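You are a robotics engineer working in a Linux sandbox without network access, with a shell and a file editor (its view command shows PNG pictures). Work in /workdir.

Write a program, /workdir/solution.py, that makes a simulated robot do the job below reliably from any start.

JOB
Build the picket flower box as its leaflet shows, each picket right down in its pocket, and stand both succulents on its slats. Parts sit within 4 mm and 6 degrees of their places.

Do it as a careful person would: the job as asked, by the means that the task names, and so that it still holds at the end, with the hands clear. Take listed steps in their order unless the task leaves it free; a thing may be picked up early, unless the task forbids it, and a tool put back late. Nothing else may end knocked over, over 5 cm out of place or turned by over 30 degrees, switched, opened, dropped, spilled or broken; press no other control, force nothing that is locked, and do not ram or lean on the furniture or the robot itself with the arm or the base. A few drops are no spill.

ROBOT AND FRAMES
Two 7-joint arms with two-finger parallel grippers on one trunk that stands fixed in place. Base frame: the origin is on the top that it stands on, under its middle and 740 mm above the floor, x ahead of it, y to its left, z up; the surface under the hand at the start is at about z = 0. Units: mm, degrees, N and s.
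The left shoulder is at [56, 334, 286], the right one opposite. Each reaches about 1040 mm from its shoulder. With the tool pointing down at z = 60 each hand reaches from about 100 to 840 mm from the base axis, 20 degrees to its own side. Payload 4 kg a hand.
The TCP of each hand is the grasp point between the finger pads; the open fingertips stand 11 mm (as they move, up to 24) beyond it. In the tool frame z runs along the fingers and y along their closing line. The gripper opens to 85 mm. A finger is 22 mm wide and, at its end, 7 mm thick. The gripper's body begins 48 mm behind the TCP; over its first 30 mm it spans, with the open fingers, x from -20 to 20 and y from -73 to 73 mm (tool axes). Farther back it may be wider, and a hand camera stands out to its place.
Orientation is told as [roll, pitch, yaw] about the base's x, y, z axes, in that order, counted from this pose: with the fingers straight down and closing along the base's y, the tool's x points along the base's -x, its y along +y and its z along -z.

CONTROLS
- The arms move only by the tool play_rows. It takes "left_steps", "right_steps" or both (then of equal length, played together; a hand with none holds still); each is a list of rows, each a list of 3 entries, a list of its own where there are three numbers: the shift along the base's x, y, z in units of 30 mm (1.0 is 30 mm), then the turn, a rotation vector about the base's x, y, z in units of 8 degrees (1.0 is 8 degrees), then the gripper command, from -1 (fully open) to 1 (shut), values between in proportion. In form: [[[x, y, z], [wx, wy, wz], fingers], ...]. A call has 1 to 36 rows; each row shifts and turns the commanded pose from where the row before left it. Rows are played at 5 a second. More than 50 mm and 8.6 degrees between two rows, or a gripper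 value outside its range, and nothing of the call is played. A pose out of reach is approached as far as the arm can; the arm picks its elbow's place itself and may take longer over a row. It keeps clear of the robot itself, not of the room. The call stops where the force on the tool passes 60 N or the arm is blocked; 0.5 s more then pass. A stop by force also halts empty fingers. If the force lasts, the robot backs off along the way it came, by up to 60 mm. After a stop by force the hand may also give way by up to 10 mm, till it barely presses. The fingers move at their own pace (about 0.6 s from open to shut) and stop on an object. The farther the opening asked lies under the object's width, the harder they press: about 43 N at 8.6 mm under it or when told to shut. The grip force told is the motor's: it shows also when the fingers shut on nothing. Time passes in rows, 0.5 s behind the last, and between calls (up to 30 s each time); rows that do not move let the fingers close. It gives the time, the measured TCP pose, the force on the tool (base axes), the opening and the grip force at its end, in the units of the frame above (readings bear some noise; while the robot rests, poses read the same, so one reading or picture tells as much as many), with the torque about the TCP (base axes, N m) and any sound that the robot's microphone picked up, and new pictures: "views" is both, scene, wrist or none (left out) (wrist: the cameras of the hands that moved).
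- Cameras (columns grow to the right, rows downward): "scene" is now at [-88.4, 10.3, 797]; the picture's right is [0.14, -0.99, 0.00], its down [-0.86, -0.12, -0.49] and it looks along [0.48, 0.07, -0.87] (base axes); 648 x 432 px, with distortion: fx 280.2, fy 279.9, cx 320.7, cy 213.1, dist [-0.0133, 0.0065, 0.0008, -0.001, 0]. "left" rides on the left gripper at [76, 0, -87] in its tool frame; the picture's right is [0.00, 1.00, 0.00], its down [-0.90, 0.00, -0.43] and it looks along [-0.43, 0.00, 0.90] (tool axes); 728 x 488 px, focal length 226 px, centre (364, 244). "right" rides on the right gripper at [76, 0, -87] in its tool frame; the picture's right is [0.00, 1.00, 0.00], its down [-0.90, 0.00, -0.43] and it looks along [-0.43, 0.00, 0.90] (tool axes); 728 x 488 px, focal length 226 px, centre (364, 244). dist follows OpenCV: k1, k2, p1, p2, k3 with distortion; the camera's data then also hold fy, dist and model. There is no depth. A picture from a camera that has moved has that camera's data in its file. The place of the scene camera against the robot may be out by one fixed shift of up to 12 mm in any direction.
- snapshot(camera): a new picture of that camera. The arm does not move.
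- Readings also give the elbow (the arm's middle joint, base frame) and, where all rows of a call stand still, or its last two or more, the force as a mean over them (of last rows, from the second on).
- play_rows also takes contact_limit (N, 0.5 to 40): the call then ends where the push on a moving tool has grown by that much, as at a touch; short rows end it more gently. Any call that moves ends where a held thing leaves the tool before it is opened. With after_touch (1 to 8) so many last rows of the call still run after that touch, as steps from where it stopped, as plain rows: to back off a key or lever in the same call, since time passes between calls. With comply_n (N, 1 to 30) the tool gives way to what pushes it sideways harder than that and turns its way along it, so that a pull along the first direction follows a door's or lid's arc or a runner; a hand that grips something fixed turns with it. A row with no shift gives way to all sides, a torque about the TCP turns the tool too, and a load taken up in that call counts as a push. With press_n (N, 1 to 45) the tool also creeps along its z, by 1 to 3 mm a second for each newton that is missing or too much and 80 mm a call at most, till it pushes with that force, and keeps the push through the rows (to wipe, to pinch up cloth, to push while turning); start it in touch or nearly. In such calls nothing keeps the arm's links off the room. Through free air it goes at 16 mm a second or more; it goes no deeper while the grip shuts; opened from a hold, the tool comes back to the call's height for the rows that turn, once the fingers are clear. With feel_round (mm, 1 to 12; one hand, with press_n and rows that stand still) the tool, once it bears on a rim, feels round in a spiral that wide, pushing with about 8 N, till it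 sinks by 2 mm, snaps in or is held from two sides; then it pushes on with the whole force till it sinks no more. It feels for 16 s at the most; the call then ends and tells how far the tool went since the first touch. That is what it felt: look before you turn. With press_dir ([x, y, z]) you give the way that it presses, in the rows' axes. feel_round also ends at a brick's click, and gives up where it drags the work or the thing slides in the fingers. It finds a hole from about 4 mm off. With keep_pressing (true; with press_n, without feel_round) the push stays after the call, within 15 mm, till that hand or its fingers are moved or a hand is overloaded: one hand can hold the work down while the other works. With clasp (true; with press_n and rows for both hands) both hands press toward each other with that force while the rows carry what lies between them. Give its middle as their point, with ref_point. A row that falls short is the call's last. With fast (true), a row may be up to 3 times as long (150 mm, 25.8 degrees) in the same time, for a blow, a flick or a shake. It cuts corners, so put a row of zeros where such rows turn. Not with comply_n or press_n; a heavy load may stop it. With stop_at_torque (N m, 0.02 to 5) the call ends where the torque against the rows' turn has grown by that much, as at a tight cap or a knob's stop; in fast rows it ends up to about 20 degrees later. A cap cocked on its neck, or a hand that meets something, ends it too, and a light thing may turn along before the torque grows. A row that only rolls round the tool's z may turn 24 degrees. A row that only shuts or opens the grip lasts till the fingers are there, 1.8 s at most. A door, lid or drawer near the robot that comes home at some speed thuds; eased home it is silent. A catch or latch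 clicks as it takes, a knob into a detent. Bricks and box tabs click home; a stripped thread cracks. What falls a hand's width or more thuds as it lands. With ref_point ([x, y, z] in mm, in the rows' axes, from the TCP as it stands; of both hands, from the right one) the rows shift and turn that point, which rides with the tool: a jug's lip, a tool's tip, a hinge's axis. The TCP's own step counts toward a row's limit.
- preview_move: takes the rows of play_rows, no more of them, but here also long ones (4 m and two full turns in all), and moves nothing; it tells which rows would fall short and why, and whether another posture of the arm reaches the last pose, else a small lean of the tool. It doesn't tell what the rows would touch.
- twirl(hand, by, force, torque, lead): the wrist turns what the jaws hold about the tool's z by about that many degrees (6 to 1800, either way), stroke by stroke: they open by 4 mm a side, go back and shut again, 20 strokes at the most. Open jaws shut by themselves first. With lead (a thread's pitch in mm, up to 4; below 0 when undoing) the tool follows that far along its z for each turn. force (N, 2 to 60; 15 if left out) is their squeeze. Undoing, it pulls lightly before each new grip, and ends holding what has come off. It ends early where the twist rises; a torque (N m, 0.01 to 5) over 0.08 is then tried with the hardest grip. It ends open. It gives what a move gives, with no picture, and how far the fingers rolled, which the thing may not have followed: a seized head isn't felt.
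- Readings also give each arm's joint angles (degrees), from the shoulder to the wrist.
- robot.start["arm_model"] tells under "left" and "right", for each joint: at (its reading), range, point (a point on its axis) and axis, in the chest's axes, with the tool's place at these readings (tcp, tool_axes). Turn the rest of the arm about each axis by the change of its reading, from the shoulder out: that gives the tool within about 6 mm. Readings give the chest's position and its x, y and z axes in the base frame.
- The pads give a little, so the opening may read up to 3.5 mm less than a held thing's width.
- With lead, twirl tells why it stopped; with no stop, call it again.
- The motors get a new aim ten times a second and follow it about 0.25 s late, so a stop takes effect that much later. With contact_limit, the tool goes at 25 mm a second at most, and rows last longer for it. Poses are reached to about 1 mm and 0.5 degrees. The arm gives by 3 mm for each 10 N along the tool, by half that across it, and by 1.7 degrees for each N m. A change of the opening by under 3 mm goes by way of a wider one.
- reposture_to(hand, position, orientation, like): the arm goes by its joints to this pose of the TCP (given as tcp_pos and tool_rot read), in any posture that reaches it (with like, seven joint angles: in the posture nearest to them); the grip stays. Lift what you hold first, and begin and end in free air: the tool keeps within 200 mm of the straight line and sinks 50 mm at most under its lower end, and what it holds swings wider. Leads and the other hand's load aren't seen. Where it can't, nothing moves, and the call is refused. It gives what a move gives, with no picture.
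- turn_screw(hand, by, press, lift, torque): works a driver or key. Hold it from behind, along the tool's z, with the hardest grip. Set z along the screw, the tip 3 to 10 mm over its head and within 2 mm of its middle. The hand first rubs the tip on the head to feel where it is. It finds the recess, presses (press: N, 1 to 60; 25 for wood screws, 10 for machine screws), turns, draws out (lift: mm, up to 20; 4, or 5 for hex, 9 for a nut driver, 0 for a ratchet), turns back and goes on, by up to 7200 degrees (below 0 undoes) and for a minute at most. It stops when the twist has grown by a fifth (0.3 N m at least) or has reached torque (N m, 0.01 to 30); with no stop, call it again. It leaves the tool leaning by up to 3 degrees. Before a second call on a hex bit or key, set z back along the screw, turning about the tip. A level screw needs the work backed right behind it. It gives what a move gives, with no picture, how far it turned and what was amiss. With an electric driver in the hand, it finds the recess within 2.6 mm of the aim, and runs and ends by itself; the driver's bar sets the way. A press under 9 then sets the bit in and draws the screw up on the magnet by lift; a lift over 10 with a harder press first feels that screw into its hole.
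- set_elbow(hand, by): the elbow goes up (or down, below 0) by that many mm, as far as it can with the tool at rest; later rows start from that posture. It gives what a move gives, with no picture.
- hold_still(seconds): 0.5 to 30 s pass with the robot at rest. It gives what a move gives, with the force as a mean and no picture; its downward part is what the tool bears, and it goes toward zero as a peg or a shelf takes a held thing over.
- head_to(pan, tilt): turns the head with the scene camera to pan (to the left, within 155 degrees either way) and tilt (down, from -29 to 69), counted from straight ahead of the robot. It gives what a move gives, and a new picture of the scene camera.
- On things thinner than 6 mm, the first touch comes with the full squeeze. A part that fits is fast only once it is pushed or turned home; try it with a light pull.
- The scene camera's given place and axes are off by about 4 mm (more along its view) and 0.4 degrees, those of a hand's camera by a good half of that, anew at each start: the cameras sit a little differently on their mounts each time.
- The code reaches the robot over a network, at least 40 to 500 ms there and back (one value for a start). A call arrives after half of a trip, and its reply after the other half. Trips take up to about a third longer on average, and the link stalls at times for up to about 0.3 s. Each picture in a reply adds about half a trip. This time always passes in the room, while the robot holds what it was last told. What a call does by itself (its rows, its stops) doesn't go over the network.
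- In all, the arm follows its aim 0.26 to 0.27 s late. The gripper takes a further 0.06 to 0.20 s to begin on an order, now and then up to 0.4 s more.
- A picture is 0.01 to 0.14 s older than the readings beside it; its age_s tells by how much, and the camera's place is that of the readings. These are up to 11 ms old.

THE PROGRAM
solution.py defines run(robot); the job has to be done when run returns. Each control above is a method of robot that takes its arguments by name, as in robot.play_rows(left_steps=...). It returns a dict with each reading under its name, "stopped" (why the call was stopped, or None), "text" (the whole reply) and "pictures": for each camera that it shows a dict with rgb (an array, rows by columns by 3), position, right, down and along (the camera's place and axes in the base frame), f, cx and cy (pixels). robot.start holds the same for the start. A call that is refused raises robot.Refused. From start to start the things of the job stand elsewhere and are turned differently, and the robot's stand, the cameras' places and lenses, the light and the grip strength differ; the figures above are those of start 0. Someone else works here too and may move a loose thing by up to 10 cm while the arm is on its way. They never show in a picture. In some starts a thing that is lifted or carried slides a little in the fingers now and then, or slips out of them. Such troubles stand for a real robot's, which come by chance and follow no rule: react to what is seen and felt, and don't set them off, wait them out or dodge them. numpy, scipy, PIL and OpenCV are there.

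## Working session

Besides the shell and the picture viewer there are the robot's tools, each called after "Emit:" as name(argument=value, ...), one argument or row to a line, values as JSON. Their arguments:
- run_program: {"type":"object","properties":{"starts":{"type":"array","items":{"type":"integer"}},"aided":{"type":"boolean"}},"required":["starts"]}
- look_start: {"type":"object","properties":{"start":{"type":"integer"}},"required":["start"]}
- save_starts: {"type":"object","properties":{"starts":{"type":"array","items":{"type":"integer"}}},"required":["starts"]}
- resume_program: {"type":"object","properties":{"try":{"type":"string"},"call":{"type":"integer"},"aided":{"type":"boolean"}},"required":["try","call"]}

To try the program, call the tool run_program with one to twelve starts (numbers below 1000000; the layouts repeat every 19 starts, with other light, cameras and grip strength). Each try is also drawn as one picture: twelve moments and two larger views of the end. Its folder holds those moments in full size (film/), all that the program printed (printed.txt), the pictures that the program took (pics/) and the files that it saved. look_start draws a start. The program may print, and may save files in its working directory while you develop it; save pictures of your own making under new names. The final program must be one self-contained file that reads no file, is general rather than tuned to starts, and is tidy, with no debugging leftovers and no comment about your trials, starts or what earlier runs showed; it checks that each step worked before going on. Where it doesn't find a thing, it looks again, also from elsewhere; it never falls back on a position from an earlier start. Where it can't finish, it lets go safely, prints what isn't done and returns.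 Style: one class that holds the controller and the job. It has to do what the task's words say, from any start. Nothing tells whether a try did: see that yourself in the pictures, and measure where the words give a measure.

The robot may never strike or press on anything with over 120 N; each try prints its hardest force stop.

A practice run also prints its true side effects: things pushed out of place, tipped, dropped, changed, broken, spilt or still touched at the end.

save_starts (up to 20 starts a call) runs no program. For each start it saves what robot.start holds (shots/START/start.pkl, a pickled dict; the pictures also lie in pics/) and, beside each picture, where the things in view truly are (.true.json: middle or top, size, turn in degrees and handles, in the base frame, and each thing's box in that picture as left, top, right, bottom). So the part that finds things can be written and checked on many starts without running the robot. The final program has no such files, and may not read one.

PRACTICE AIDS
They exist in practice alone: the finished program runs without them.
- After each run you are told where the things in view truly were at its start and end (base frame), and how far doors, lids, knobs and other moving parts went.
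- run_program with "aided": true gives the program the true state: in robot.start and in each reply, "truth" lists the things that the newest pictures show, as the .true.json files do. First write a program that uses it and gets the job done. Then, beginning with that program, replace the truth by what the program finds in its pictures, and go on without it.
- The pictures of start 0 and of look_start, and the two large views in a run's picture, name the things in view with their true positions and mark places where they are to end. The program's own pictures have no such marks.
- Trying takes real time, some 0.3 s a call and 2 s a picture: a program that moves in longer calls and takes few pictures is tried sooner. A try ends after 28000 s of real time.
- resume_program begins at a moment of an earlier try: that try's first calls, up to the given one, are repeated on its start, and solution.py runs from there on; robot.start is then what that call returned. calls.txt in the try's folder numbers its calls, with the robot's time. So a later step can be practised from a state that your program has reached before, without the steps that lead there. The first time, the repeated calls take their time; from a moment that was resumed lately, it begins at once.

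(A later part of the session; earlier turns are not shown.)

View /workdir/runs/009_start12/film.png

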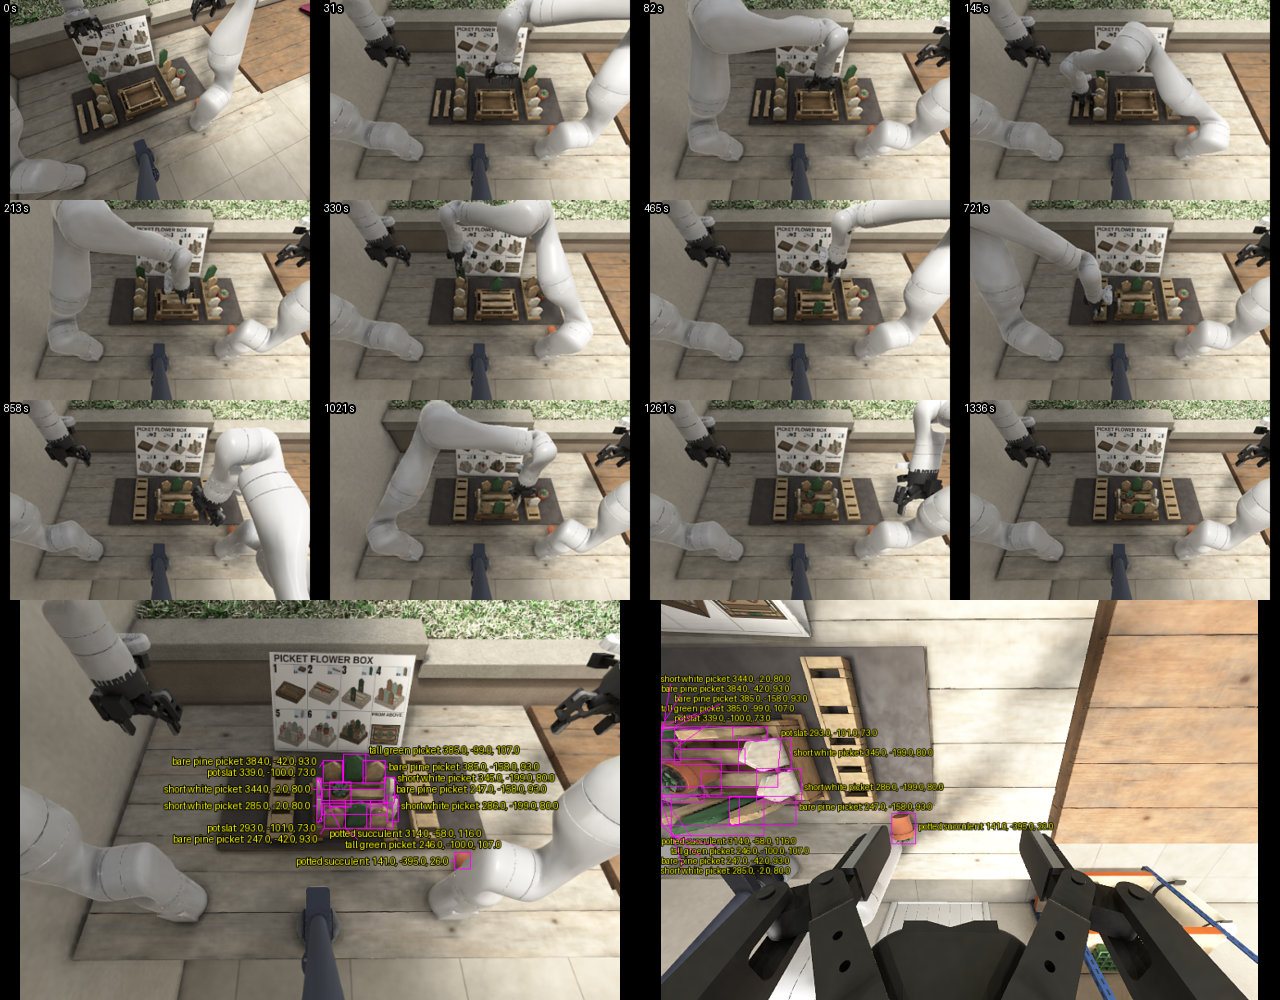

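```bash
cd /workdir; wc -l src/*.py dev/*.py; cat src/d_job.py | sed -n 1,430p
```

```text
   279 src/a_geometry.py
   195 src/b_models.py
   283 src/c_vision.py
   813 src/d_job.py
    42 dev/base.py
     9 dev/ed.py
  1570 dev/final.py
    42 dev/fit.py
    61 dev/fitframe.py
     5 dev/frame.py
    14 dev/held.py
    41 dev/lib.py
    29 dev/off.py
    15 dev/slides.py
    19 dev/strips.py
    78 dev/tail.py
    37 dev/util.py
   143 dev/v1.py
  3675 total

# ---------------------------------------------------------------- the controller and the job

# Likely errors of a pose (x, y, z, then the turns about them), by the way in which the part rests.
LEVEL, ROUND = (4, 4, 0, 0, 0, 4), (4, 4, 0, 0, 0, 0)
SLOTTED, TUMBLED = (1.5, 1.5, 0, 1.5, 1.5, 0.7), (4, 4, 4, 4, 4, 4)
# Where a part is tried, one after the other, when it meets a rim: along it, across it, and turned.
TRIALS = ((0, 0, 0), (0, 0, 0), (1.2, 0, 0), (-1.2, 0, 0), (0, 1.2, 0), (0, -1.2, 0), (2.4, 0, 0), (-2.4, 0, 0),
          (0, 0, 0.9), (0, 0, -0.9), (1.2, 1.2, 0), (-1.2, -1.2, 0), (1.2, -1.2, 0), (-1.2, 1.2, 0))
NAMES = {"green": "green picket", "pine": "pine picket", "white": "white picket", "slat": "slat", "pot": "succulent"}


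class FlowerBox:
    """Drives the robot and does the job. Poses are kept in the coordinates of the box's frame.

    A step that fails raises RuntimeError; the job then lets go, looks again and tries anew.
    """

    def __init__(self, robot):
        self.robot = robot
        self.state = robot.start
        self.site = {}  # the frame's pose in the base frame, as each camera and its arm measure it
        self.mount = {camera: np.eye(4) for camera in (*SIDE, "scene")}
        self.wood = {}  # the frame's colour in each camera
        self.opening = dict.fromkeys(SIDE, FULL_OPENING)
        self.fixed = BENCH + MODELS["frame"]["bodies"] + SURROUNDINGS
        self.seats = leaflet_seats()
        self.parts = []
        self.hand = None  # the hand that is out of its parking place
        self.held = None  # the part in that hand
        self.in_hand = np.eye(4)

    # ------------------------------------------------------------ what is where

    def tool(self, hand):
        pose = shift(*self.state[hand + "_tcp_pos"])
        pose[:3, :3] = Rotation.from_euler("xyz", self.state[hand + "_tool_rot"], degrees=True).as_matrix()
        return inv(self.site[hand]) @ pose @ DOWN

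    def gap(self, hand):
        return self.state[hand + "_finger_gap"]

    def room(self, hand, tool):
        return joint_room(hand, self.site[hand] @ tool)

    def arm(self, hand):
        """Solids of an arm as it stands: its four links, then the gripper."""
        site, tool = self.site[hand], self.tool(hand)
        ends = moved(inv(site), arm_line(hand, site @ tool, self.state[hand + "_elbow"]))
        return [tube(a, b) for a, b in zip(ends, ends[1:])] + posed(gripper(round(self.gap(hand))), tool)

    def solids(self, but=None):
        """Everything on the table, except for the given part and the one in the hand."""
        return self.fixed + [body for part in self.parts if part is not but and part is not self.held
                             and not part["lost"] for body in solids_of(part["kind"], part["pose"])]

    def obstacles(self, hand, but=None):
        """What a hand must keep off, and the same in stacked form for its arm; the other hand is parked."""
        other = OTHER[hand]
        site, parked = self.site[other], self.parking(other)
        ends = moved(inv(site), arm_line(other, site @ parked, posture(other, site @ parked)[1]))
        foot = moved(inv(self.site[hand]), [SHOULDER[hand] * (1, 1, 0), SHOULDER[hand]])
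        bodies = self.solids(but) + [tube(a, b) for a, b in zip(ends, ends[1:])] + posed(gripper(85), parked)
        return bodies + [tube(*foot)], stacked(bodies)

    def clearance(self, hand, tool, opening, obstacles, limit=8.0):
        """Least distance of a gripper from the obstacles; negative too where its arm comes near them."""
        site = self.site[hand]
        ends = moved(inv(site), arm_line(hand, site @ tool, posture(hand, site @ tool)[1]))
        line = np.vstack([along(a, b, 35.0) for a, b in zip(ends[1:], ends[2:])] + [ends[2:]])
        if distances(line, obstacles[1]).min() < LINK_RADIUS + 20:
            return -1.0
        return gap_between(gripper_stack(round(opening)), tool, obstacles[0], limit)

    def parking(self, hand):
        pose = self.site[hand] @ shift(y=440 * SIDE[hand])
        return inv(self.site[hand]) @ shift(340, pose[1, 3], 340) @ spin("z", 180) @ DOWN

    # ------------------------------------------------------------ moving

    def follow(self, hand, poses, **options):
        """Moves a hand through poses and lets it settle. Tells whether it ended at a touch."""
        finger = 1 - 2 * self.opening[hand] / FULL_OPENING
        path = [self.site[hand] @ pose for pose in (self.tool(hand), *poses)]
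        rows = [[((b[:3, 3] - a[:3, 3]) / 30).tolist(), (turn_between(a, b) / 8).tolist(), finger]
                for a, b in zip(path, path[1:] + path[-1:] * 2)]
        rows.append(rows[-1])
        for first in range(0, len(rows), 36):
            self.state = self.robot.play_rows(**{hand + "_steps": rows[first:first + 36]}, **options)
            stopped = self.state["stopped"]
            if self.held and self.gap(hand) < self.held["width"] - 6:
                self.held.update(pose=self.tool(hand) @ self.in_hand, lost=True)
                self.held = None
                raise RuntimeError("the part slipped out of the fingers")
            if stopped and "contact_limit" in options:
                return True
            if stopped:
                raise RuntimeError("the arm was stopped: " + str(stopped))
        if np.linalg.norm((self.site[hand] @ self.tool(hand) - path[-1])[:3, 3]) > 12:
            raise RuntimeError("the arm fell short of its aim")
        return False

    def glide(self, hand, target, step=20.0, **options):
        return self.follow(hand, paced(straight(self.tool(hand), target), step), **options)

    def lift(self, hand, height, step=20.0, **options):
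        return self.glide(hand, shift(z=height) @ self.tool(hand), step, **options)

    def aim(self, hand, target, point=(0, 0, 0), tolerance=0.35):
        """Goes to a pose and corrects until a point of the tool frame stands true."""
        for _ in range(5):
            tool = self.tool(hand)
            error = moved(target, point) - moved(tool, point)
            askew = np.abs(turn_between(tool, target)).max() > 0.55
            if not askew and np.abs(error[:2]).max() < tolerance and abs(error[2]) < max(tolerance, 1):
                return
            gain = 0.6 if np.linalg.norm(error) < 1.5 else 1.0
            self.glide(hand, target if askew else shift(*gain * error) @ tool, 10.0)

    def set_fingers(self, hand, opening):
        self.opening[hand] = opening
        self.follow(hand, [self.tool(hand)])

    def route(self, hand, start, target, opening, obstacles, load=None, margin=14.0):
        """The lowest free way between two poses: straight up, across by an even turn of the joints, straight down.

        load is the kind of a held part with its pose in the hand. Gives the way up and the rest, or None.
        """
        site, shape = self.site[hand], gripper_stack(round(opening))["points"]
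        if load:
            shape = np.vstack([shape, moved(load[1], MODELS[load[0]]["stack"]["points"])])

        def is_free(tool):
            return self.clearance(hand, tool, opening, obstacles, margin + 1) > margin and not (
                load and gap_between(MODELS[load[0]]["stack"], tool @ load[1], obstacles[0], margin + 5) < margin + 4)

        high = [start, target]
        for height in range(100, 341, 20):
            raised = [shift(z=max(0.0, height - moved(pose, shape)[:, 2].min())) @ pose for pose in (start, target)]
            high = [new if self.room(hand, new) > margin / 2 - 11 else old for new, old in zip(raised, high)]
            first, last = (posture(hand, site @ pose)[0] for pose in high)
            across = paced(lambda share: inv(site) @ tool_at(hand, first + share * (last - first)), 30.0)
            if all(is_free(tool) for tool in high + across):
                return paced(straight(start, high[0]), 25.0), across + paced(straight(high[1], target), 25.0)
        return None

    def travel(self, hand, target, opening=None):
        """Takes a hand to a pose, after the other one has made way."""
        if self.hand not in (None, hand):
            self.park()
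        self.hand = hand
        trip = (hand, self.tool(hand), target, max(opening or 0, self.gap(hand)), self.obstacles(hand),
                self.held and (self.held["kind"], self.in_hand))
        way = self.route(*trip) or self.route(*trip, margin=6.0)
        if not way:
            raise RuntimeError("no free way for the " + hand + " hand")
        self.follow(hand, way[0])
        if abs(self.state[hand + "_joint angles"][2]) > 50 and self.tool(hand)[2, 3] > 250 and not self.held:
            self.reposture(hand, self.tool(hand))
        if opening is not None:
            self.opening[hand] = opening
        self.follow(hand, way[1])

    def park(self):
        if self.hand:
            self.travel(self.hand, self.parking(self.hand), FULL_OPENING)
            if abs(self.state[self.hand + "_joint angles"][2]) > 30:
                self.reposture(self.hand, self.parking(self.hand))
            self.hand = None

    def reposture(self, hand, target):
        """Goes to a pose in free air by the joints, so that the elbow ends up high."""
        pose = self.site[hand] @ target
        angles = Rotation.from_matrix((pose @ DOWN)[:3, :3]).as_euler("xyz", degrees=True)
        self.state = self.robot.reposture_to(hand=hand, position=pose[:3, 3].tolist(), orientation=angles.tolist(),
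                                             like=posture(hand, pose)[0].tolist())

    # ------------------------------------------------------------ seeing

    def look(self, camera):
        screens = [body for hand in SIDE if hand in self.site for body in self.arm(hand)[:None if hand != camera else 1]]
        if camera in SIDE:
            screens += posed(gripper(round(self.gap(camera)))[:-3], self.tool(camera))
        view = make_view(self.robot.snapshot(camera=camera)["pictures"][camera], screens)
        view["pose"] = inv(self.site[camera]) @ view["given"] @ self.mount[camera]
        view["wood"] = self.wood.get(camera)
        return view

    def look_down(self, point, height=290.0, hand=None, yaws=range(0, 360, 30)):
        """A picture from a hand's camera held right over a point, in a list that is empty if none gets there."""
        options = []
        for candidate, yaw in itertools.product([hand] if hand else SIDE, yaws):
            tool = shift(point[0], point[1], height) @ spin("z", yaw) @ DOWN @ shift(x=-60)
            room = self.room(candidate, tool)
            if room > 0:
                span = np.linalg.norm(moved(self.site[candidate], tool[:3, 3]) - SHOULDER[candidate])
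                options.append((span / 10 - min(room, 25) - 15 * (candidate == self.hand), candidate, tool))
        for _, candidate, tool in sorted(options, key=lambda option: option[0]):
            if self.route(candidate, self.parking(candidate), tool, FULL_OPENING, self.obstacles(candidate)) \
                    and self.clearance(candidate, tool, FULL_OPENING, self.obstacles(candidate), 20.0) >= 20:
                self.travel(candidate, tool, FULL_OPENING)
                return [self.look(candidate)]
        return []

    def find_bench(self):
        """Finds the board and the frame with the head's camera, and the leaflet behind them."""
        seeds = grid_poses([np.eye(4)], np.arange(150, 500, 10), np.arange(-320, 321, 10), np.arange(-32, 33, 4))
        for pan, tilt in ((0, 60), (20, 55), (-20, 55), (0, 45)):
            self.state = self.robot.head_to(pan=pan, tilt=tilt)
            view = make_view(self.robot.snapshot(camera="scene")["pictures"]["scene"])
            for pose in locate(MODELS["board"], seeds, [view], (5, 5, 0, 0, 0, 2))[:4]:
                pose, support, seen = fit(MODELS["frame"], pose, [view], [], (8, 8, 8, 0, 0, 2), reaches=(3, 2, 1.5, 1.5))
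                wood = np.median(skin_colours(view, MODELS["frame"], pose, []), axis=0)
                board = np.median(skin_colours(view, MODELS["board"], pose, []), axis=0)
                if support > 0.7 and seen > 0.5 and (wood - board) @ (1, -1, 0) > 0.08:
                    self.site = {"scene": pose, **dict.fromkeys(SIDE, shift(z=-pose[2, 3]) @ pose)}
                    self.wood["scene"] = wood
                    return
        raise RuntimeError("the frame was not found")

    def find_leaflet(self):
        """Adds the leaflet, which stands behind the board, and the head's post to what must not be touched."""
        seeds = grid_poses([np.eye(4)], np.arange(310, 350, 5), np.arange(-300, 301, 5), np.arange(-6, 7, 2))
        pose = locate(MODELS["leaflet"], seeds, [self.look("scene")], (2, 3, 0, 0, 0, 1))[0]
        post = posed([turned([(50, 0), (50, 900)], spacing=30.0)], inv(self.site["scene"]))
        self.fixed = self.fixed + solids_of("leaflet", shift(BOARD_X[1] + 108, pose[1, 3])) + post

    def calibrate(self, hand):
        """Measures the frame and the mount of a hand's camera, from views a quarter turn apart."""
        frame, views = MODELS["frame"], []
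        seeds = grid_poses([np.eye(4)], np.arange(-36, 37, 3), np.arange(-36, 37, 3), np.arange(-4, 5, 2))
        for height, yaw in ((230, 0), (190, 90), (190, 180), (210, 135), (190, 45)):
            self.travel(hand, shift(z=height) @ spin("z", yaw * SIDE[hand]) @ DOWN @ shift(x=-15), FULL_OPENING)
            views.append(self.look(hand))
            if len(views) < 3:
                continue
            fits = []
            for pose in locate(frame, seeds, views, (1.5, 1.5, 0, 0, 0, 1)):
                copies = [dict(view) for view in views]
                fits.append((*fit(frame, pose, copies, [], (5, 5, 0, 0, 0, 2), reaches=(5, 4, 3, 2, 1.5, 1.5),
                                  camera_spread=(2, 2, 4, 0.3, 0.3, 0.3)), copies))
            pose, support, _, fitted = max(fits, key=lambda result: result[1])
            if support > 0.97 - 0.04 * len(views):
                self.mount[hand] = inv(fitted[0]["given"]) @ self.site[hand] @ fitted[0]["pose"]
                self.site[hand] = self.site[hand] @ pose
                self.wood[hand] = np.median(np.vstack([skin_colours(view, frame, pose, []) for view in fitted]), axis=0)
                return [{**view, "pose": inv(pose) @ view["pose"], "wood": self.wood[hand]} for view in fitted]
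        raise RuntimeError("the " + hand + " camera did not find the frame")

    def track_frame(self, view):
        """Corrects where the frame is taken to be; it has a little play on the board."""
        parts = [body for part in self.parts for body in solids_of(part["kind"], part["pose"])]
        pose, support, seen = fit(MODELS["frame"], np.eye(4), [view], parts, (0.5, 0.5, 0, 0, 0, 0.2), reaches=(2.5, 1.5, 1.5))
        if support > 0.7 and seen > 0.15:
            pose = straight(np.eye(4), pose)(0.6)
            self.site = {camera: site @ pose for camera, site in self.site.items()}
            view["pose"] = inv(pose) @ view["pose"]

    def track_load(self, hand, view):
        """Corrects the pose of the held part in the fingers, where it may have slid."""
        kind, tool = self.held["kind"], self.tool(hand)
        pose = tool @ self.in_hand
        if self.held["width"] == PICKET_THICKNESS:
            if self.in_hand[2, 2] < -0.75:
                seen = picket_ends(kind, pose, view, tool)
                pose = seen if np.linalg.norm((seen - pose)[:3, 3]) > 3 else straight(pose, seen)(0.5)
            pose = fit(MODELS[kind], pose, [view], [], (0, 0.3, 0, 0, 0, 0), tool, (2, 1.5))[0]
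        else:
            thing = MODELS["slat core" if kind == "slat" else kind]
            if kind == "slat":
                thing = {**thing, "edges": thing["edges"][on_outline(thing["edges"], moved(inv(self.in_hand), CAMERA))]}
            fits = [fit(thing, shift(z=-slide) @ tool @ shift(x) @ self.in_hand, [view], [],
                        (1.5, 0.3, 1.5, 0, 2, 0.2), tool) for slide in (0, 4, 8, 12) for x in (0, -5, 5)]
            best, support, _ = max(fits, key=lambda f: f[1] - 0.01 * np.linalg.norm((f[0] - pose)[:3, 3]))
            pose = best if support > 0.5 else pose
        self.in_hand, self.held["pose"] = inv(tool) @ pose, pose

    @staticmethod
    def judge(kind, pose, spread, maps, others, least=0.55):
        """Fits a part to the views of the maps. Gives its pose and a mark that is 0 unless the fit convinces."""
        thing, views = MODELS[kind], [view for view, _, _ in maps]
        pose, support, seen = fit(thing, pose, views, others, spread, reaches=(4, 3, 2, 1.5))
        tints = np.concatenate([likeness(view, skin_colours(view, thing, pose, others), thing["colour"]) for view in views])
        if support < least or seen < 0.2 or (len(tints) > 10 and tints.mean() < 0.5):
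            return pose, 0.0
        merit = merit_of(thing, pose[None], maps, 400)[0]
        return pose, (merit + support) * (merit > 0)

    def spot(self, kind, views, families, but=None):
        """The likeliest new part of a kind in the views, or None; families holds seed poses with their spread."""
        thing, others, hits = MODELS[kind], self.solids(but), []
        whole, maps = stacked(others), evidence(thing, views, others)
        props = [body for body in others if body["high"][2] > BOARD_TOP]
        for seeds, spread in families:
            if len(seeds) > 1:
                seeds = seeds[tinted(middle_of(kind, seeds), maps, 41 if kind == "pot" else 5)]
                seeds = seeds[distances(middle_of(kind, seeds), whole) > 3]
                if len(seeds) and spread != SLOTTED:
                    seeds = search(thing, seeds, maps, np.multiply(spread, 1.2))
            for seed in seeds:
                pose, mark = self.judge(kind, seed, spread, maps, others)
                if mark > 0 and not overlaps(kind, pose, whole):
                    if spread == TUMBLED:
                        mark -= 0.2 if gap_between(thing["stack"], pose, props) < 4 else 0.5
                    hits.append((mark + 0.05 * (spread == SLOTTED),
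                                 {"kind": kind, "pose": pose, "seed": seed, "spread": spread, "lost": False, "seat": None}))
        return max(hits, key=lambda hit: hit[0])[1] if hits else None

    def resting_places(self, kind, centre, radius):
        """Seed poses of a part that stands in a slot or pocket, or rests on the table, near a point."""
        xs, ys = (np.arange(max(c - radius, low + 20), min(c + radius, high - 20), 8.0)
                  for c, (low, high) in zip(centre, (TABLE_X, TABLE_Y)))
        families = []
        for attitude in resting(kind):
            upright_pot = kind == "pot" and lean(attitude) < 1
            seeds = grid_poses([attitude], xs, ys, [0] if upright_pot else range(0, 180 if kind == "slat" else 360, 12))
            middles = middle_of(kind, seeds)
            seeds[on_board(middles), 2, 3] += BOARD_TOP
            if kind == "pot":
                seeds[(np.abs(middles[:, :2]) < (55, 90)).all(1), 2, 3] += NOTCH_SEAT + SLAT_THICKNESS - BOARD_TOP
            families.append((seeds, ROUND if upright_pot else LEVEL))
        if kind != "pot":
            slots = [place for place in self.seats if place["depth"] and (place["kind"] == "slat") == (kind == "slat")]
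            families.append((np.array([slot["pose"] for slot in slots + rack_seats(kind) * (kind != "slat")]), SLOTTED))
        return families

    @staticmethod
    def tumbled_places(kind, centre, radius):
        """Seed poses of a part that lies anyhow on other things, near a point."""
        chance = np.random.default_rng(2)
        count = 150000
        seeds = np.tile(np.eye(4), (count, 1, 1))
        seeds[:, :3, :3] = Rotation.random(count, random_state=2).as_matrix()
        seeds[:, :2, 3] = centre[:2] + chance.uniform(-radius, radius, (count, 2)) - middle_of(kind, seeds)[:, :2]
        corners = np.vstack([body["corners"] for body in MODELS[kind]["bodies"]])[::4 if kind == "pot" else 1]
        seeds[:, 2, 3] = chance.uniform(0, 90, count) - (seeds[:, 2, :3] @ corners.T).min(1)
        return [(seeds, TUMBLED)]

    def survey(self):
        """Calibrates both hands and takes stock of all the parts."""
        views = []
        for hand in ("right", "left"):
            views += self.calibrate(hand)[1:2]
            views += self.look_down((40, 320 * SIDE[hand]), hand=hand, yaws=[-90 * SIDE[hand]])
        self.park()
        views.append(self.look("scene"))
        for kind in sorted((place["kind"] for place in self.seats), key=KINDS.index):
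            families = [(np.array([slot["pose"] for slot in rack_seats(kind)]), SLOTTED)] if kind in PICKET_LENGTH \
                else self.resting_places(kind, (0, 0), 700)
            self.parts += filter(None, [self.spot(kind, views, families)])

    def hunt(self, part):
        """Looks for a lost part from several sides, first where it was last, then all over the table."""
        kind, centre, views = part["kind"], middle_of(part["kind"], part["pose"]), []
        lookouts = [(centre[:2] + offset, 200) for offset in ((0, 0), (-70, 90), (70, -90), (-70, -90), (70, 90))]
        lookouts += [(np.array((x, y)), 260) for y in (-480, -240, 0, 240, 480) for x in (-150, 100)]
        for point, radius in lookouts:
            views = views[-2:] + self.look_down(point)
            if len(views) < 2:
                continue
            near = centre if radius == 200 else point
            found = self.spot(kind, views, self.resting_places(kind, near[:2], radius)
                              + self.tumbled_places(kind, near, 0.7 * radius), part)
            if found:
                part.update(found)
                return
        self.parts.remove(part)
        raise RuntimeError("a " + NAMES[kind] + " was not found")

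    def confirm(self, part, views):
        """Measures a part anew. Tells whether it is still about where it was; else it counts as lost."""
        kind, before, spread = part["kind"], part["pose"], part["spread"]
        families = [((part["seed"] if spread == SLOTTED else before)[None], spread)]
        if spread in (LEVEL, ROUND):
            families += self.resting_places(kind, middle_of(kind, before)[:2], 130)
        part.update(self.spot(kind, views, families, part) or {"lost": True})
        part["lost"] = part["lost"] or not self.is_at(part, before, 6.0, 8.0)
        return not part["lost"]

    @staticmethod
    def is_at(part, pose, distance, angle):
        kind = part["kind"]
        askew = np.degrees(np.arccos(np.clip(part["pose"][:3, 2] @ pose[:3, 2], -1, 1))) if kind == "pot" else \
            min(np.linalg.norm(turn_between(part["pose"], pose @ twin)) for twin in SYMMETRIES[kind])
        return np.linalg.norm(middle_of(kind, part["pose"]) - middle_of(kind, pose)) < distance and askew < angle

    # ------------------------------------------------------------ planning

    @staticmethod
    def way_out(tool):
        """The direction nearest to straight up in which the fingers slide off what lies between them."""
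        way = UP - tool[:3, 1] * tool[2, 1]
        return way / np.linalg.norm(way)

    def stances(self, hand, kind, pose, grip):
        """Tool poses within the arm's reach that hold a part at a pose by a grip, the easiest first."""
        out = []
        for twin in SYMMETRIES[kind]:
            tool = pose @ twin @ grip["pose"]
            if tool[2, 2] > -0.1 or abs(tool[2, 1]) > 0.6:
                continue
            room = self.room(hand, tool)
            if room > 0 and min(self.room(hand, shift(z=z) @ tool) for z in (70, 150)) > -2:
                span = np.linalg.norm(moved(self.site[hand], tool[:3, 3]) - SHOULDER[hand])
                out.append((0.8 * lean(tool) + 100 * abs(tool[2, 1]) + 1.5 * max(0, 15 - room) + 0.04 * span, tool))
        return sorted(out, key=lambda stance: stance[0])

    def free_stance(self, hand, stances, width, obstacles):
        """The best of the stances that open fingers can enter and leave: its cost, tool pose and opening."""
        best = None
        for cost, tool in stances:
            if best and cost > best[0]:
                break
            for play, penalty in ((18, 0), (9, 12)):
                least = 6.0
                for out, opening in ((0, width), *((out, width + play) for out in (0, 12, 25, 40, 60, 85, 110, 140))):
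                    at = shift(*out * self.way_out(tool)) @ tool
                    least = min(least, self.clearance(hand, at, opening, obstacles, 6.0))
                    if least < 1.0:
                        break
                total = cost + penalty + 5 * (6 - least)
                if least >= 1.0 and (not best or total < best[0]):
                    best = (total, tool, width + play)
        return best

    def show_pose(self, part, place, target):
        """Where a carried part is measured before it goes down: over bare board, and above what stands near."""
        height = place["depth"] + 24
        if place["aside"].any():
            near = [body["high"][2] for body in self.solids(part) if body["high"][2] < 250
```

```bash
cd /workdir; cat src/d_job.py | sed -n '431,900p'
```

```text
                    and (np.abs((body["low"] + body["high"])[:2] / 2 - target[:2, 3]) < 75).all()]
            height = max([height, *(top + 22 - target[2, 3] for top in near)])
        return shift(*place["aside"] + height * UP) @ target

    def transfer(self, part, start, place, memo):
        """The best way for one hand to take a part from a pose to a seat, or None."""
        kind, options, best = part["kind"], [], None

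        def recall(work, hand, index, pose):
            key = (work, hand, index, pose.tobytes())
            if key not in memo:
                grip = GRIPS[kind][index]
                if hand not in memo:
                    memo[hand] = self.obstacles(hand, part)
                memo[key] = self.stances(hand, kind, pose, grip) if work == "reach" else \
                    self.free_stance(hand, recall("reach", hand, index, pose), grip["width"], memo[hand])
            return memo[key]

        for hand, (index, grip) in itertools.product(SIDE, enumerate(GRIPS[kind])):
            take = recall("reach", hand, index, start)
            leave = take and recall("reach", hand, index, place["pose"])
            if leave:
                extra = grip["cost"] + 4 * (hand != self.hand)
                options.append((extra + take[0][0] + leave[0][0], extra, hand, index))
        for least, extra, hand, index in sorted(options):
            if best and least > best["cost"]:
                break
            take = recall("free", hand, index, start)
            leave = take and recall("free", hand, index, place["pose"])
            if not leave or (best and extra + take[0] + leave[0] >= best["cost"]):
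                continue
            grip, width = inv(start) @ take[1], GRIPS[kind][index]["width"]
            target = leave[1] @ inv(grip)
            show = self.show_pose(part, place, target) @ grip
            if self.room(hand, show) > -2 and self.route(hand, self.parking(hand), take[1], FULL_OPENING, memo[hand]) \
                    and self.route(hand, take[1], show, width, memo[hand], (kind, inv(grip))):
                best = {"cost": extra + take[0] + leave[0], "part": part, "hand": hand, "grip": grip, "width": width,
                        "opening": take[2], "release": leave[2], "place": place, "target": target}
        return best

    def free_spots(self, part, attitude, yaws, count):
        """Seats for a part on the board or the table, well clear of all else, the nearest to it first."""
        kind, standing = part["kind"], [body for body in self.solids(part) if body["high"][2] > BOARD_TOP]
        poses = grid_poses([attitude], np.arange(-170, 171, 48), np.arange(-560, 561, 40), yaws)
        poses = poses[np.argsort(np.linalg.norm(middle_of(kind, poses)[:, :2] - middle_of(kind, part["pose"])[:2]
                                                - (120, 0), axis=1), kind="stable")]
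        spots, stack = [], MODELS[kind]["stack"]
        for pose in poses:
            points = moved(pose, stack["points"][::10])
            if on_board(points, -10).all():
                pose = shift(z=BOARD_TOP) @ pose
            elif on_board(points, 25).any():
                continue
            apart = all(np.linalg.norm((pose - spot["pose"])[:3, 3]) > 60 or np.abs(pose - spot["pose"])[:3, :3].max() > 0.1
                        for spot in spots)
            if apart and gap_between(stack, pose, standing, 36.0) > 35:
                spots.append(seat(kind, pose))
            if len(spots) == count:
                break
        return spots

    def stages(self, part):
        """Seats where a part can be put down the right way up, to be taken again by another grip."""
        kind = part["kind"]
        if kind not in PICKET_LENGTH:
            return self.free_spots(part, resting(kind)[0], [0] if kind == "pot" else [0, 90], 10)
        return [slot for slot in rack_seats(kind) if gap_between(MODELS[kind]["stack"], shift(z=1) @ slot["pose"],
                                                                 self.solids(part)) > -1]

    def detour(self, part, place):
        """The first of several moves that take a part to its seat by way of other places, or None."""
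        memo, stages = {}, self.stages(part)

        def via_stage(start):
            moves = [self.transfer(part, start, stage, memo) for stage in stages]
            for move in sorted(filter(None, moves), key=lambda move: move["cost"]):
                if self.transfer(part, move["place"]["pose"], place, memo):
                    return move
            return None

        move = via_stage(part["pose"])
        if move or part["kind"] == "slat":
            return move
        spots = self.free_spots(part, resting(part["kind"])[1], range(0, 360, 45), 32)
        moves = sorted(filter(None, (self.transfer(part, part["pose"], spot, memo) for spot in spots)),
                       key=lambda move: move["cost"])
        return next((move for move in moves if via_stage(move["place"]["pose"])), None)

    # ------------------------------------------------------------ handling

    def over(self, part, tool, opening):
        """The pose on the way out from a grip at which the fingers have just left the part."""
        way = self.way_out(tool)
        top = moved(part["pose"], MODELS[part["kind"]]["stack"]["points"])[:, 2].max()
        tips = moved(tool, gripper_stack(round(opening))["points"])[:, 2].min()
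        return shift(*way * min(130.0, (top + 18 - tips) / way[2])) @ tool

    def pick(self, move):
        """Takes a part after a last look at it. Tells whether it did; the part may have been moved."""
        part, hand, opening = move["part"], move["hand"], move["opening"]
        planned = part["pose"] @ move["grip"]
        self.travel(hand, self.over(part, planned, opening), opening)
        if not self.confirm(part, [self.look(hand)]):
            return False
        tool = min((part["pose"] @ twin @ move["grip"] for twin in SYMMETRIES[part["kind"]]),
                   key=lambda tool: np.linalg.norm(turn_between(tool, planned)))
        if self.clearance(hand, tool, opening, self.obstacles(hand, part)) < 0.3:
            return False
        self.aim(hand, self.over(part, tool, opening), tolerance=1.5)
        if self.glide(hand, tool, 4.0, contact_limit=6):
            part["lost"] = True
            raise RuntimeError("the fingers met something on the way down")
        self.aim(hand, tool, tolerance=0.6)
        self.set_fingers(hand, 0.0)
        if not -4.5 < self.gap(hand) - move["width"] < 2.5:
            part["lost"] = True
            self.set_fingers(hand, opening)
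            raise RuntimeError("the fingers did not close on the part")
        error = inv(tool) @ self.tool(hand)
        self.in_hand = inv(shift(error[0, 3], 0, error[2, 3]) @ spin("y", turn_between(np.eye(4), error)[1])) \
            @ inv(tool) @ part["pose"]
        part.update(width=move["width"], seat=None)
        self.held = part
        if self.lift(hand, 48 if part["spread"] == SLOTTED else 15, 5.0, contact_limit=20):
            self.release(hand, opening)
            raise RuntimeError("the part is stuck")
        return True

    def sink(self, hand, target, height, step, limit):
        """Lowers the held part to a height over its target, or to a touch; gives the height it came to."""
        def above():
            return (self.tool(hand) @ self.in_hand - target)[2, 3]
        self.lift(hand, height - above(), step, contact_limit=limit)
        return above()

    def measure(self, hand, show, with_frame=True):
        """Carries the held part to a pose and looks how it sits in the fingers."""
        self.travel(hand, show @ inv(self.in_hand))
        view = self.look(hand)
        self.track_load(hand, view)
        if with_frame:
            self.track_frame(view)

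    def can_hold(self, hand, pose):
        """Whether the hand can bring the held part to a pose."""
        tool = pose @ inv(self.in_hand)
        return self.room(hand, tool) > -4 and self.clearance(hand, tool, self.gap(hand), self.obstacles(hand)) >= 0

    def put(self, hand, place, target):
        """Brings the held part down into a seat, by sight and by touch. Tells whether it is right down."""
        show = self.show_pose(self.held, place, target)
        step = self.set_down if not place["depth"] else self.lay_in if place["kind"] == "slat" else self.slot_in
        for attempt, (x, y, yaw) in enumerate(TRIALS if place["depth"] else TRIALS[:2]):
            if step == self.lay_in:
                show = self.plain_ground(hand, self.show_pose(self.held, place, target))
            self.measure(hand, show, attempt or step != self.slot_in)
            if not self.can_hold(hand, target):
                return False
            if step(hand, place, target @ shift(x, y) @ spin("z", yaw), attempt):
                return True
        return False

    def set_down(self, hand, place, target, attempt):
        """Lowers the held part on to a level surface."""
        self.aim(hand, shift(z=10) @ target @ inv(self.in_hand), self.in_hand[:3, 3], 0.7)
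        return -8 < self.sink(hand, target, -9, 1.2, 4) < 5 + 3 * attempt

    def slot_in(self, hand, place, target, attempt):
        """Lowers the held picket into a slot or pocket, keeping off the pocket's high inner wall at first."""
        depth, point = place["depth"], self.in_hand[:3, 3]
        away = np.sign(place["aside"]) * (depth == POCKET_RIM - POCKET_FLOOR)
        tool = shift(*-away * (0.7 if attempt else 0.2)) @ target @ inv(self.in_hand)
        self.aim(hand, shift(*1.5 * away + (self.tool(hand) - tool)[2, 3] * UP) @ tool, point, 1.0)
        if self.sink(hand, target, depth + 13, 5.0, 5) > depth + 16:
            return False
        self.aim(hand, shift(*1.7 * away + (depth + 13) * UP) @ tool, point, 0.7)
        if self.sink(hand, target, depth + 5, 3.0, 4) > depth + 8:
            return False
        self.aim(hand, shift(z=depth + 4) @ tool, point)
        if self.sink(hand, target, depth - 6, 1.2, 5) > depth - 4:
            return False
        self.sink(hand, target, 5, 5.0, 12)
        return -8 < self.sink(hand, target, -9, 1.2, 4) < 12

    def plain_ground(self, hand, show):
        """The pose nearest to the given one at which the camera sees an end of the held slat against a plain ground."""
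        eye = moved(inv(self.in_hand), CAMERA)
        end = np.sign(self.in_hand[0, 0]) * SLAT_LENGTH / 2
        sight = moved(self.in_hand, (end, 0, SLAT_THICKNESS)) - CAMERA
        marks = [(x + (end if sight[0] < 0.35 * sight[2] else -end), y, 7) for x in (-12, 0, 12) for y in (-6, 6)]
        for offset in (0, 15, -15, 30, -30, 45, -45, 60, -60):
            pose = show @ shift(offset)
            rays = moved(pose, marks) - moved(pose, eye)
            if np.ptp(rays[:, 2] * first_hit(moved(pose, eye), rays, self.solids())) < 1 and self.can_hold(hand, pose) \
                    and gap_between(MODELS["slat"]["stack"], pose, self.solids()) > 15:
                return pose
        return show

    def lay_in(self, hand, place, target, attempt):
        """Lays the held slat into its notches; a press on the rims beside them first levels it and tells its height."""
        rims = shift(6 * np.sign(target[0, 3]), 0, place["depth"]) @ target
        self.aim(hand, shift(z=14) @ rims @ inv(self.in_hand), tolerance=1.5)
        surprise = abs(self.sink(hand, rims, -13, 1.5, 10))
        if surprise > 11:
            return False
        tool = self.tool(hand)
        pose, pads = tool @ self.in_hand, shift(*moved(inv(self.in_hand), (0, 0, 12)))
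        pose = pose @ pads @ spin("y", np.degrees(np.arcsin(pose[2, 0]))) @ inv(pads)
        self.in_hand = inv(tool) @ shift(z=rims[2, 3] - pose[2, 3]) @ pose
        self.lift(hand, 4, 5.0)
        if surprise > 3.5 and attempt % 2 == 0:
            return False
        self.aim(hand, shift(z=place["depth"] + 3) @ target @ inv(self.in_hand), self.in_hand[:3, 3])
        return abs(self.sink(hand, target, -5, 1.2, 6)) < 2

    def release(self, hand, opening):
        """Lets go of the held part and draws the fingers off it."""
        part, self.held = self.held, None
        part["pose"] = self.tool(hand) @ self.in_hand
        self.set_fingers(hand, opening)
        self.glide(hand, self.over(part, self.tool(hand), opening), 10.0)

    def carry_out(self, move):
        """Picks, puts down, lets go and checks by sight where the part has come to rest."""
        part, hand, place = move["part"], move["hand"], move["place"]
        if not self.pick(move):
            return
        if not self.put(hand, place, move["target"]):
            raise RuntimeError("the part did not go into its place")
        self.release(hand, move["release"])
        part.update(pose=move["target"], seed=move["target"], spread=SLOTTED if place["depth"] else
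                    ROUND if part["kind"] == "pot" and lean(move["target"]) < 1 else LEVEL)
        if any(place is final for final in self.seats):
            part["seat"] = place
            self.inspect([part], hand)
        else:
            self.confirm(part, [self.look(hand)])

    def inspect(self, parts, hand):
        """Looks into the box. A part stays counted as placed only if a view shows it in its seat."""
        for point, yaws in (((0, 0), (180, 0)), ((0, 50), (90, 60, 120)), ((0, -50), (270, 240, 300))):
            views = self.look_down(point, 270.0, hand, yaws) if parts else []
            if views:
                self.track_frame(views[0])
                parts = [part for part in parts if not self.is_seated(part, views)]
        for part in parts:
            part.update(seat=None, lost=True)

    def is_seated(self, part, views):
        kind, pose, others = part["kind"], part["seat"]["pose"], self.solids(part)
        spread = ROUND if kind == "pot" else (1.5, 1.5, 1.5, 1.5, 1.5, 1)
        seen, mark = self.judge(kind, pose, spread, evidence(MODELS[kind], views, others), others,
                                0.77 if kind == "slat" else 0.62)
        return mark > 0 and self.is_at({**part, "pose": seen}, pose, 3.2, 2.0 if kind == "slat" else 4.0)

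    def drag(self, part, place):
        """Slides a part that the fingers can't get round into the open, by a fingertip on its top."""
        kind, pose = part["kind"], part["pose"]
        stack, others = MODELS[kind]["stack"], [body for body in self.solids(part) if body["high"][2] > pose[2, 3] + 2]
        middle = middle_of(kind, pose)
        top = 300 * (1 - first_hit(middle + 300 * UP, [-300 * UP], solids_of(kind, pose))[0]) + middle[2]
        now = gap_between(stack, pose, others, 40.0)
        ways = [length * spin("z", angle)[:3, 0] for length in (25, 45) for angle in range(0, 360, 30)]
        ways = [way for way in ways if min(gap_between(stack, shift(*share * way) @ pose, others, 40.0)
                                           for share in (0.3, 0.6, 1)) >= min(now, 5.0) - 1]
        for way in sorted(ways, key=lambda way: 0.1 * np.linalg.norm(way) - gap_between(stack, shift(*way) @ pose, others, 30.0)):
            options = []
            for hand, yaw, tilt in itertools.product(SIDE, range(0, 360, 30), (0, -15, 15, -30, 30)):
                tool = shift(middle[0], middle[1], top) @ spin("z", yaw) @ DOWN @ spin("y", tilt) @ shift(z=-fingertip(0))
                if min(self.room(hand, shift(*share * way + z * UP) @ tool) for share in (0, 1) for z in (0, 120)) > 0:
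                    options.append((abs(tilt) + 0.02 * np.linalg.norm(moved(self.site[hand], middle) - SHOULDER[hand]), hand, tool))
            obstacles = {hand: self.obstacles(hand, part) for hand in SIDE}
            for _, hand, tool in sorted(options, key=lambda option: option[0]):
                if all(self.clearance(hand, shift(*share * way + z * UP) @ tool, 0, obstacles[hand]) > 3
                       for share in (0, 1) for z in (0, 30, 60, 100, 140)):
                    self.travel(hand, shift(z=30) @ tool, 0.0)
                    if self.lift(hand, -38, 2.0, contact_limit=4):
                        self.follow(hand, [self.tool(hand)] * 8 + paced(straight(self.tool(hand), shift(*way) @ self.tool(hand)), 3.0),
                                    press_n=8, press_dir=[0, 0, -1])
                    part.update(pose=shift(*way) @ pose, lost=True)
                    self.lift(hand, 60)
                    return
        raise RuntimeError("the " + NAMES[kind] + " can't be reached")

    def recover(self):
        """After a failed step: puts down what the hand holds, opens it and raises it."""
        hand, part = self.hand, self.held
        if part:
            self.lift(hand, 50, 5.0, contact_limit=15)
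            obstacles = self.obstacles(hand)
            for place in self.stages(part) + self.free_spots(part, resting(part["kind"])[1], range(0, 360, 45), 24):
                for twin in SYMMETRIES[part["kind"]]:
                    tool = place["pose"] @ twin @ inv(self.in_hand)
                    stance = self.room(hand, tool) > 5 and tool[2, 2] < -0.3 \
                        and self.free_stance(hand, [(0, tool)], part["width"], obstacles)
                    if stance and self.put(hand, place, place["pose"] @ twin):
                        self.release(hand, stance[2])
                        part["lost"] = True
                        return
            raise RuntimeError("no place to put the part down")
        if hand and self.tool(hand)[2, 3] < 220:
            self.set_fingers(hand, max(self.opening[hand], min(FULL_OPENING, self.gap(hand) + 10)))
            self.lift(hand, 40, 5.0, contact_limit=15)

    def let_go(self):
        """Lowers a part for which no place was found on to what lies under it."""
        if self.held:
            self.lift(self.hand, -self.tool(self.hand)[2, 3], 5.0, contact_limit=4)
            self.release(self.hand, self.gap(self.hand) + 10)

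    # ------------------------------------------------------------ the job

    def is_filled(self, place):
        return any(part["seat"] is place for part in self.parts)

    def advance(self, place):
        """Makes one move towards filling a seat."""
        kind = place["kind"]
        for part in [part for part in self.parts if part["lost"]]:
            self.hunt(part)
            for other in self.seats:
                if other["kind"] == part["kind"] and self.is_at(part, other["pose"], 3.0, 2.0):
                    part["seat"] = other
        if self.is_filled(place):
            return
        loose = [part for part in self.parts if part["kind"] == kind and not part["seat"]]
        if not loose:
            self.parts.append({"kind": kind, "pose": shift(y=300 if kind == "slat" else -300), "lost": True, "seat": None})
            return
        astray = [part for part in loose if part["spread"] == TUMBLED or np.abs(part["pose"][:2, 3]).max() < 130]
        moves = [self.transfer(part, part["pose"], place, {}) for part in astray or loose]
        move = min(filter(None, moves), default=None,
                   key=lambda move: move["cost"] + 0.05 * np.linalg.norm((move["part"]["pose"] - place["pose"])[:3, 3]))
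        move = move or next(filter(None, (self.detour(part, place) for part in astray or loose)), None)
        if move:
            self.carry_out(move)
        else:
            self.drag((astray or loose)[0], place)

    def fill(self, place):
        for _ in range(16):
            if self.is_filled(place):
                return
            try:
                if self.held:
                    self.recover()
                self.advance(place)
            except (RuntimeError, self.robot.Refused):
                with contextlib.suppress(RuntimeError, self.robot.Refused):
                    self.recover()
        if not self.is_filled(place):
            raise RuntimeError("a " + NAMES[place["kind"]] + " could not be put in its place")

    def prepare(self):
        """Finds the bench and brings both arms to their parking places, elbows up."""
        self.find_bench()
        for hand in SIDE:
            base = self.site[hand] @ self.tool(hand)
            self.glide(hand, shift(min(0, 440 - base[0, 3]), 0, max(0, 370 - base[2, 3])) @ self.tool(hand))
            self.reposture(hand, self.parking(hand))
        self.find_leaflet()

    def run(self):
        try:
            self.prepare()
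            self.survey()
            for place in self.seats:
                self.fill(place)
            self.inspect(self.parts, self.hand)
            for place in self.seats:
                self.fill(place)
        except (RuntimeError, self.robot.Refused) as trouble:
            print("Stopped early:", trouble)
        for step in (self.let_go, self.park):
            with contextlib.suppress(RuntimeError, self.robot.Refused):
                step()
        for place in self.seats:
            if not self.is_filled(place):
                print("Not done: the %s at x %.0f, y %.0f of the frame" % (NAMES[place["kind"]], *place["pose"][:2, 3]))


def run(robot):
    FlowerBox(robot).run()
```

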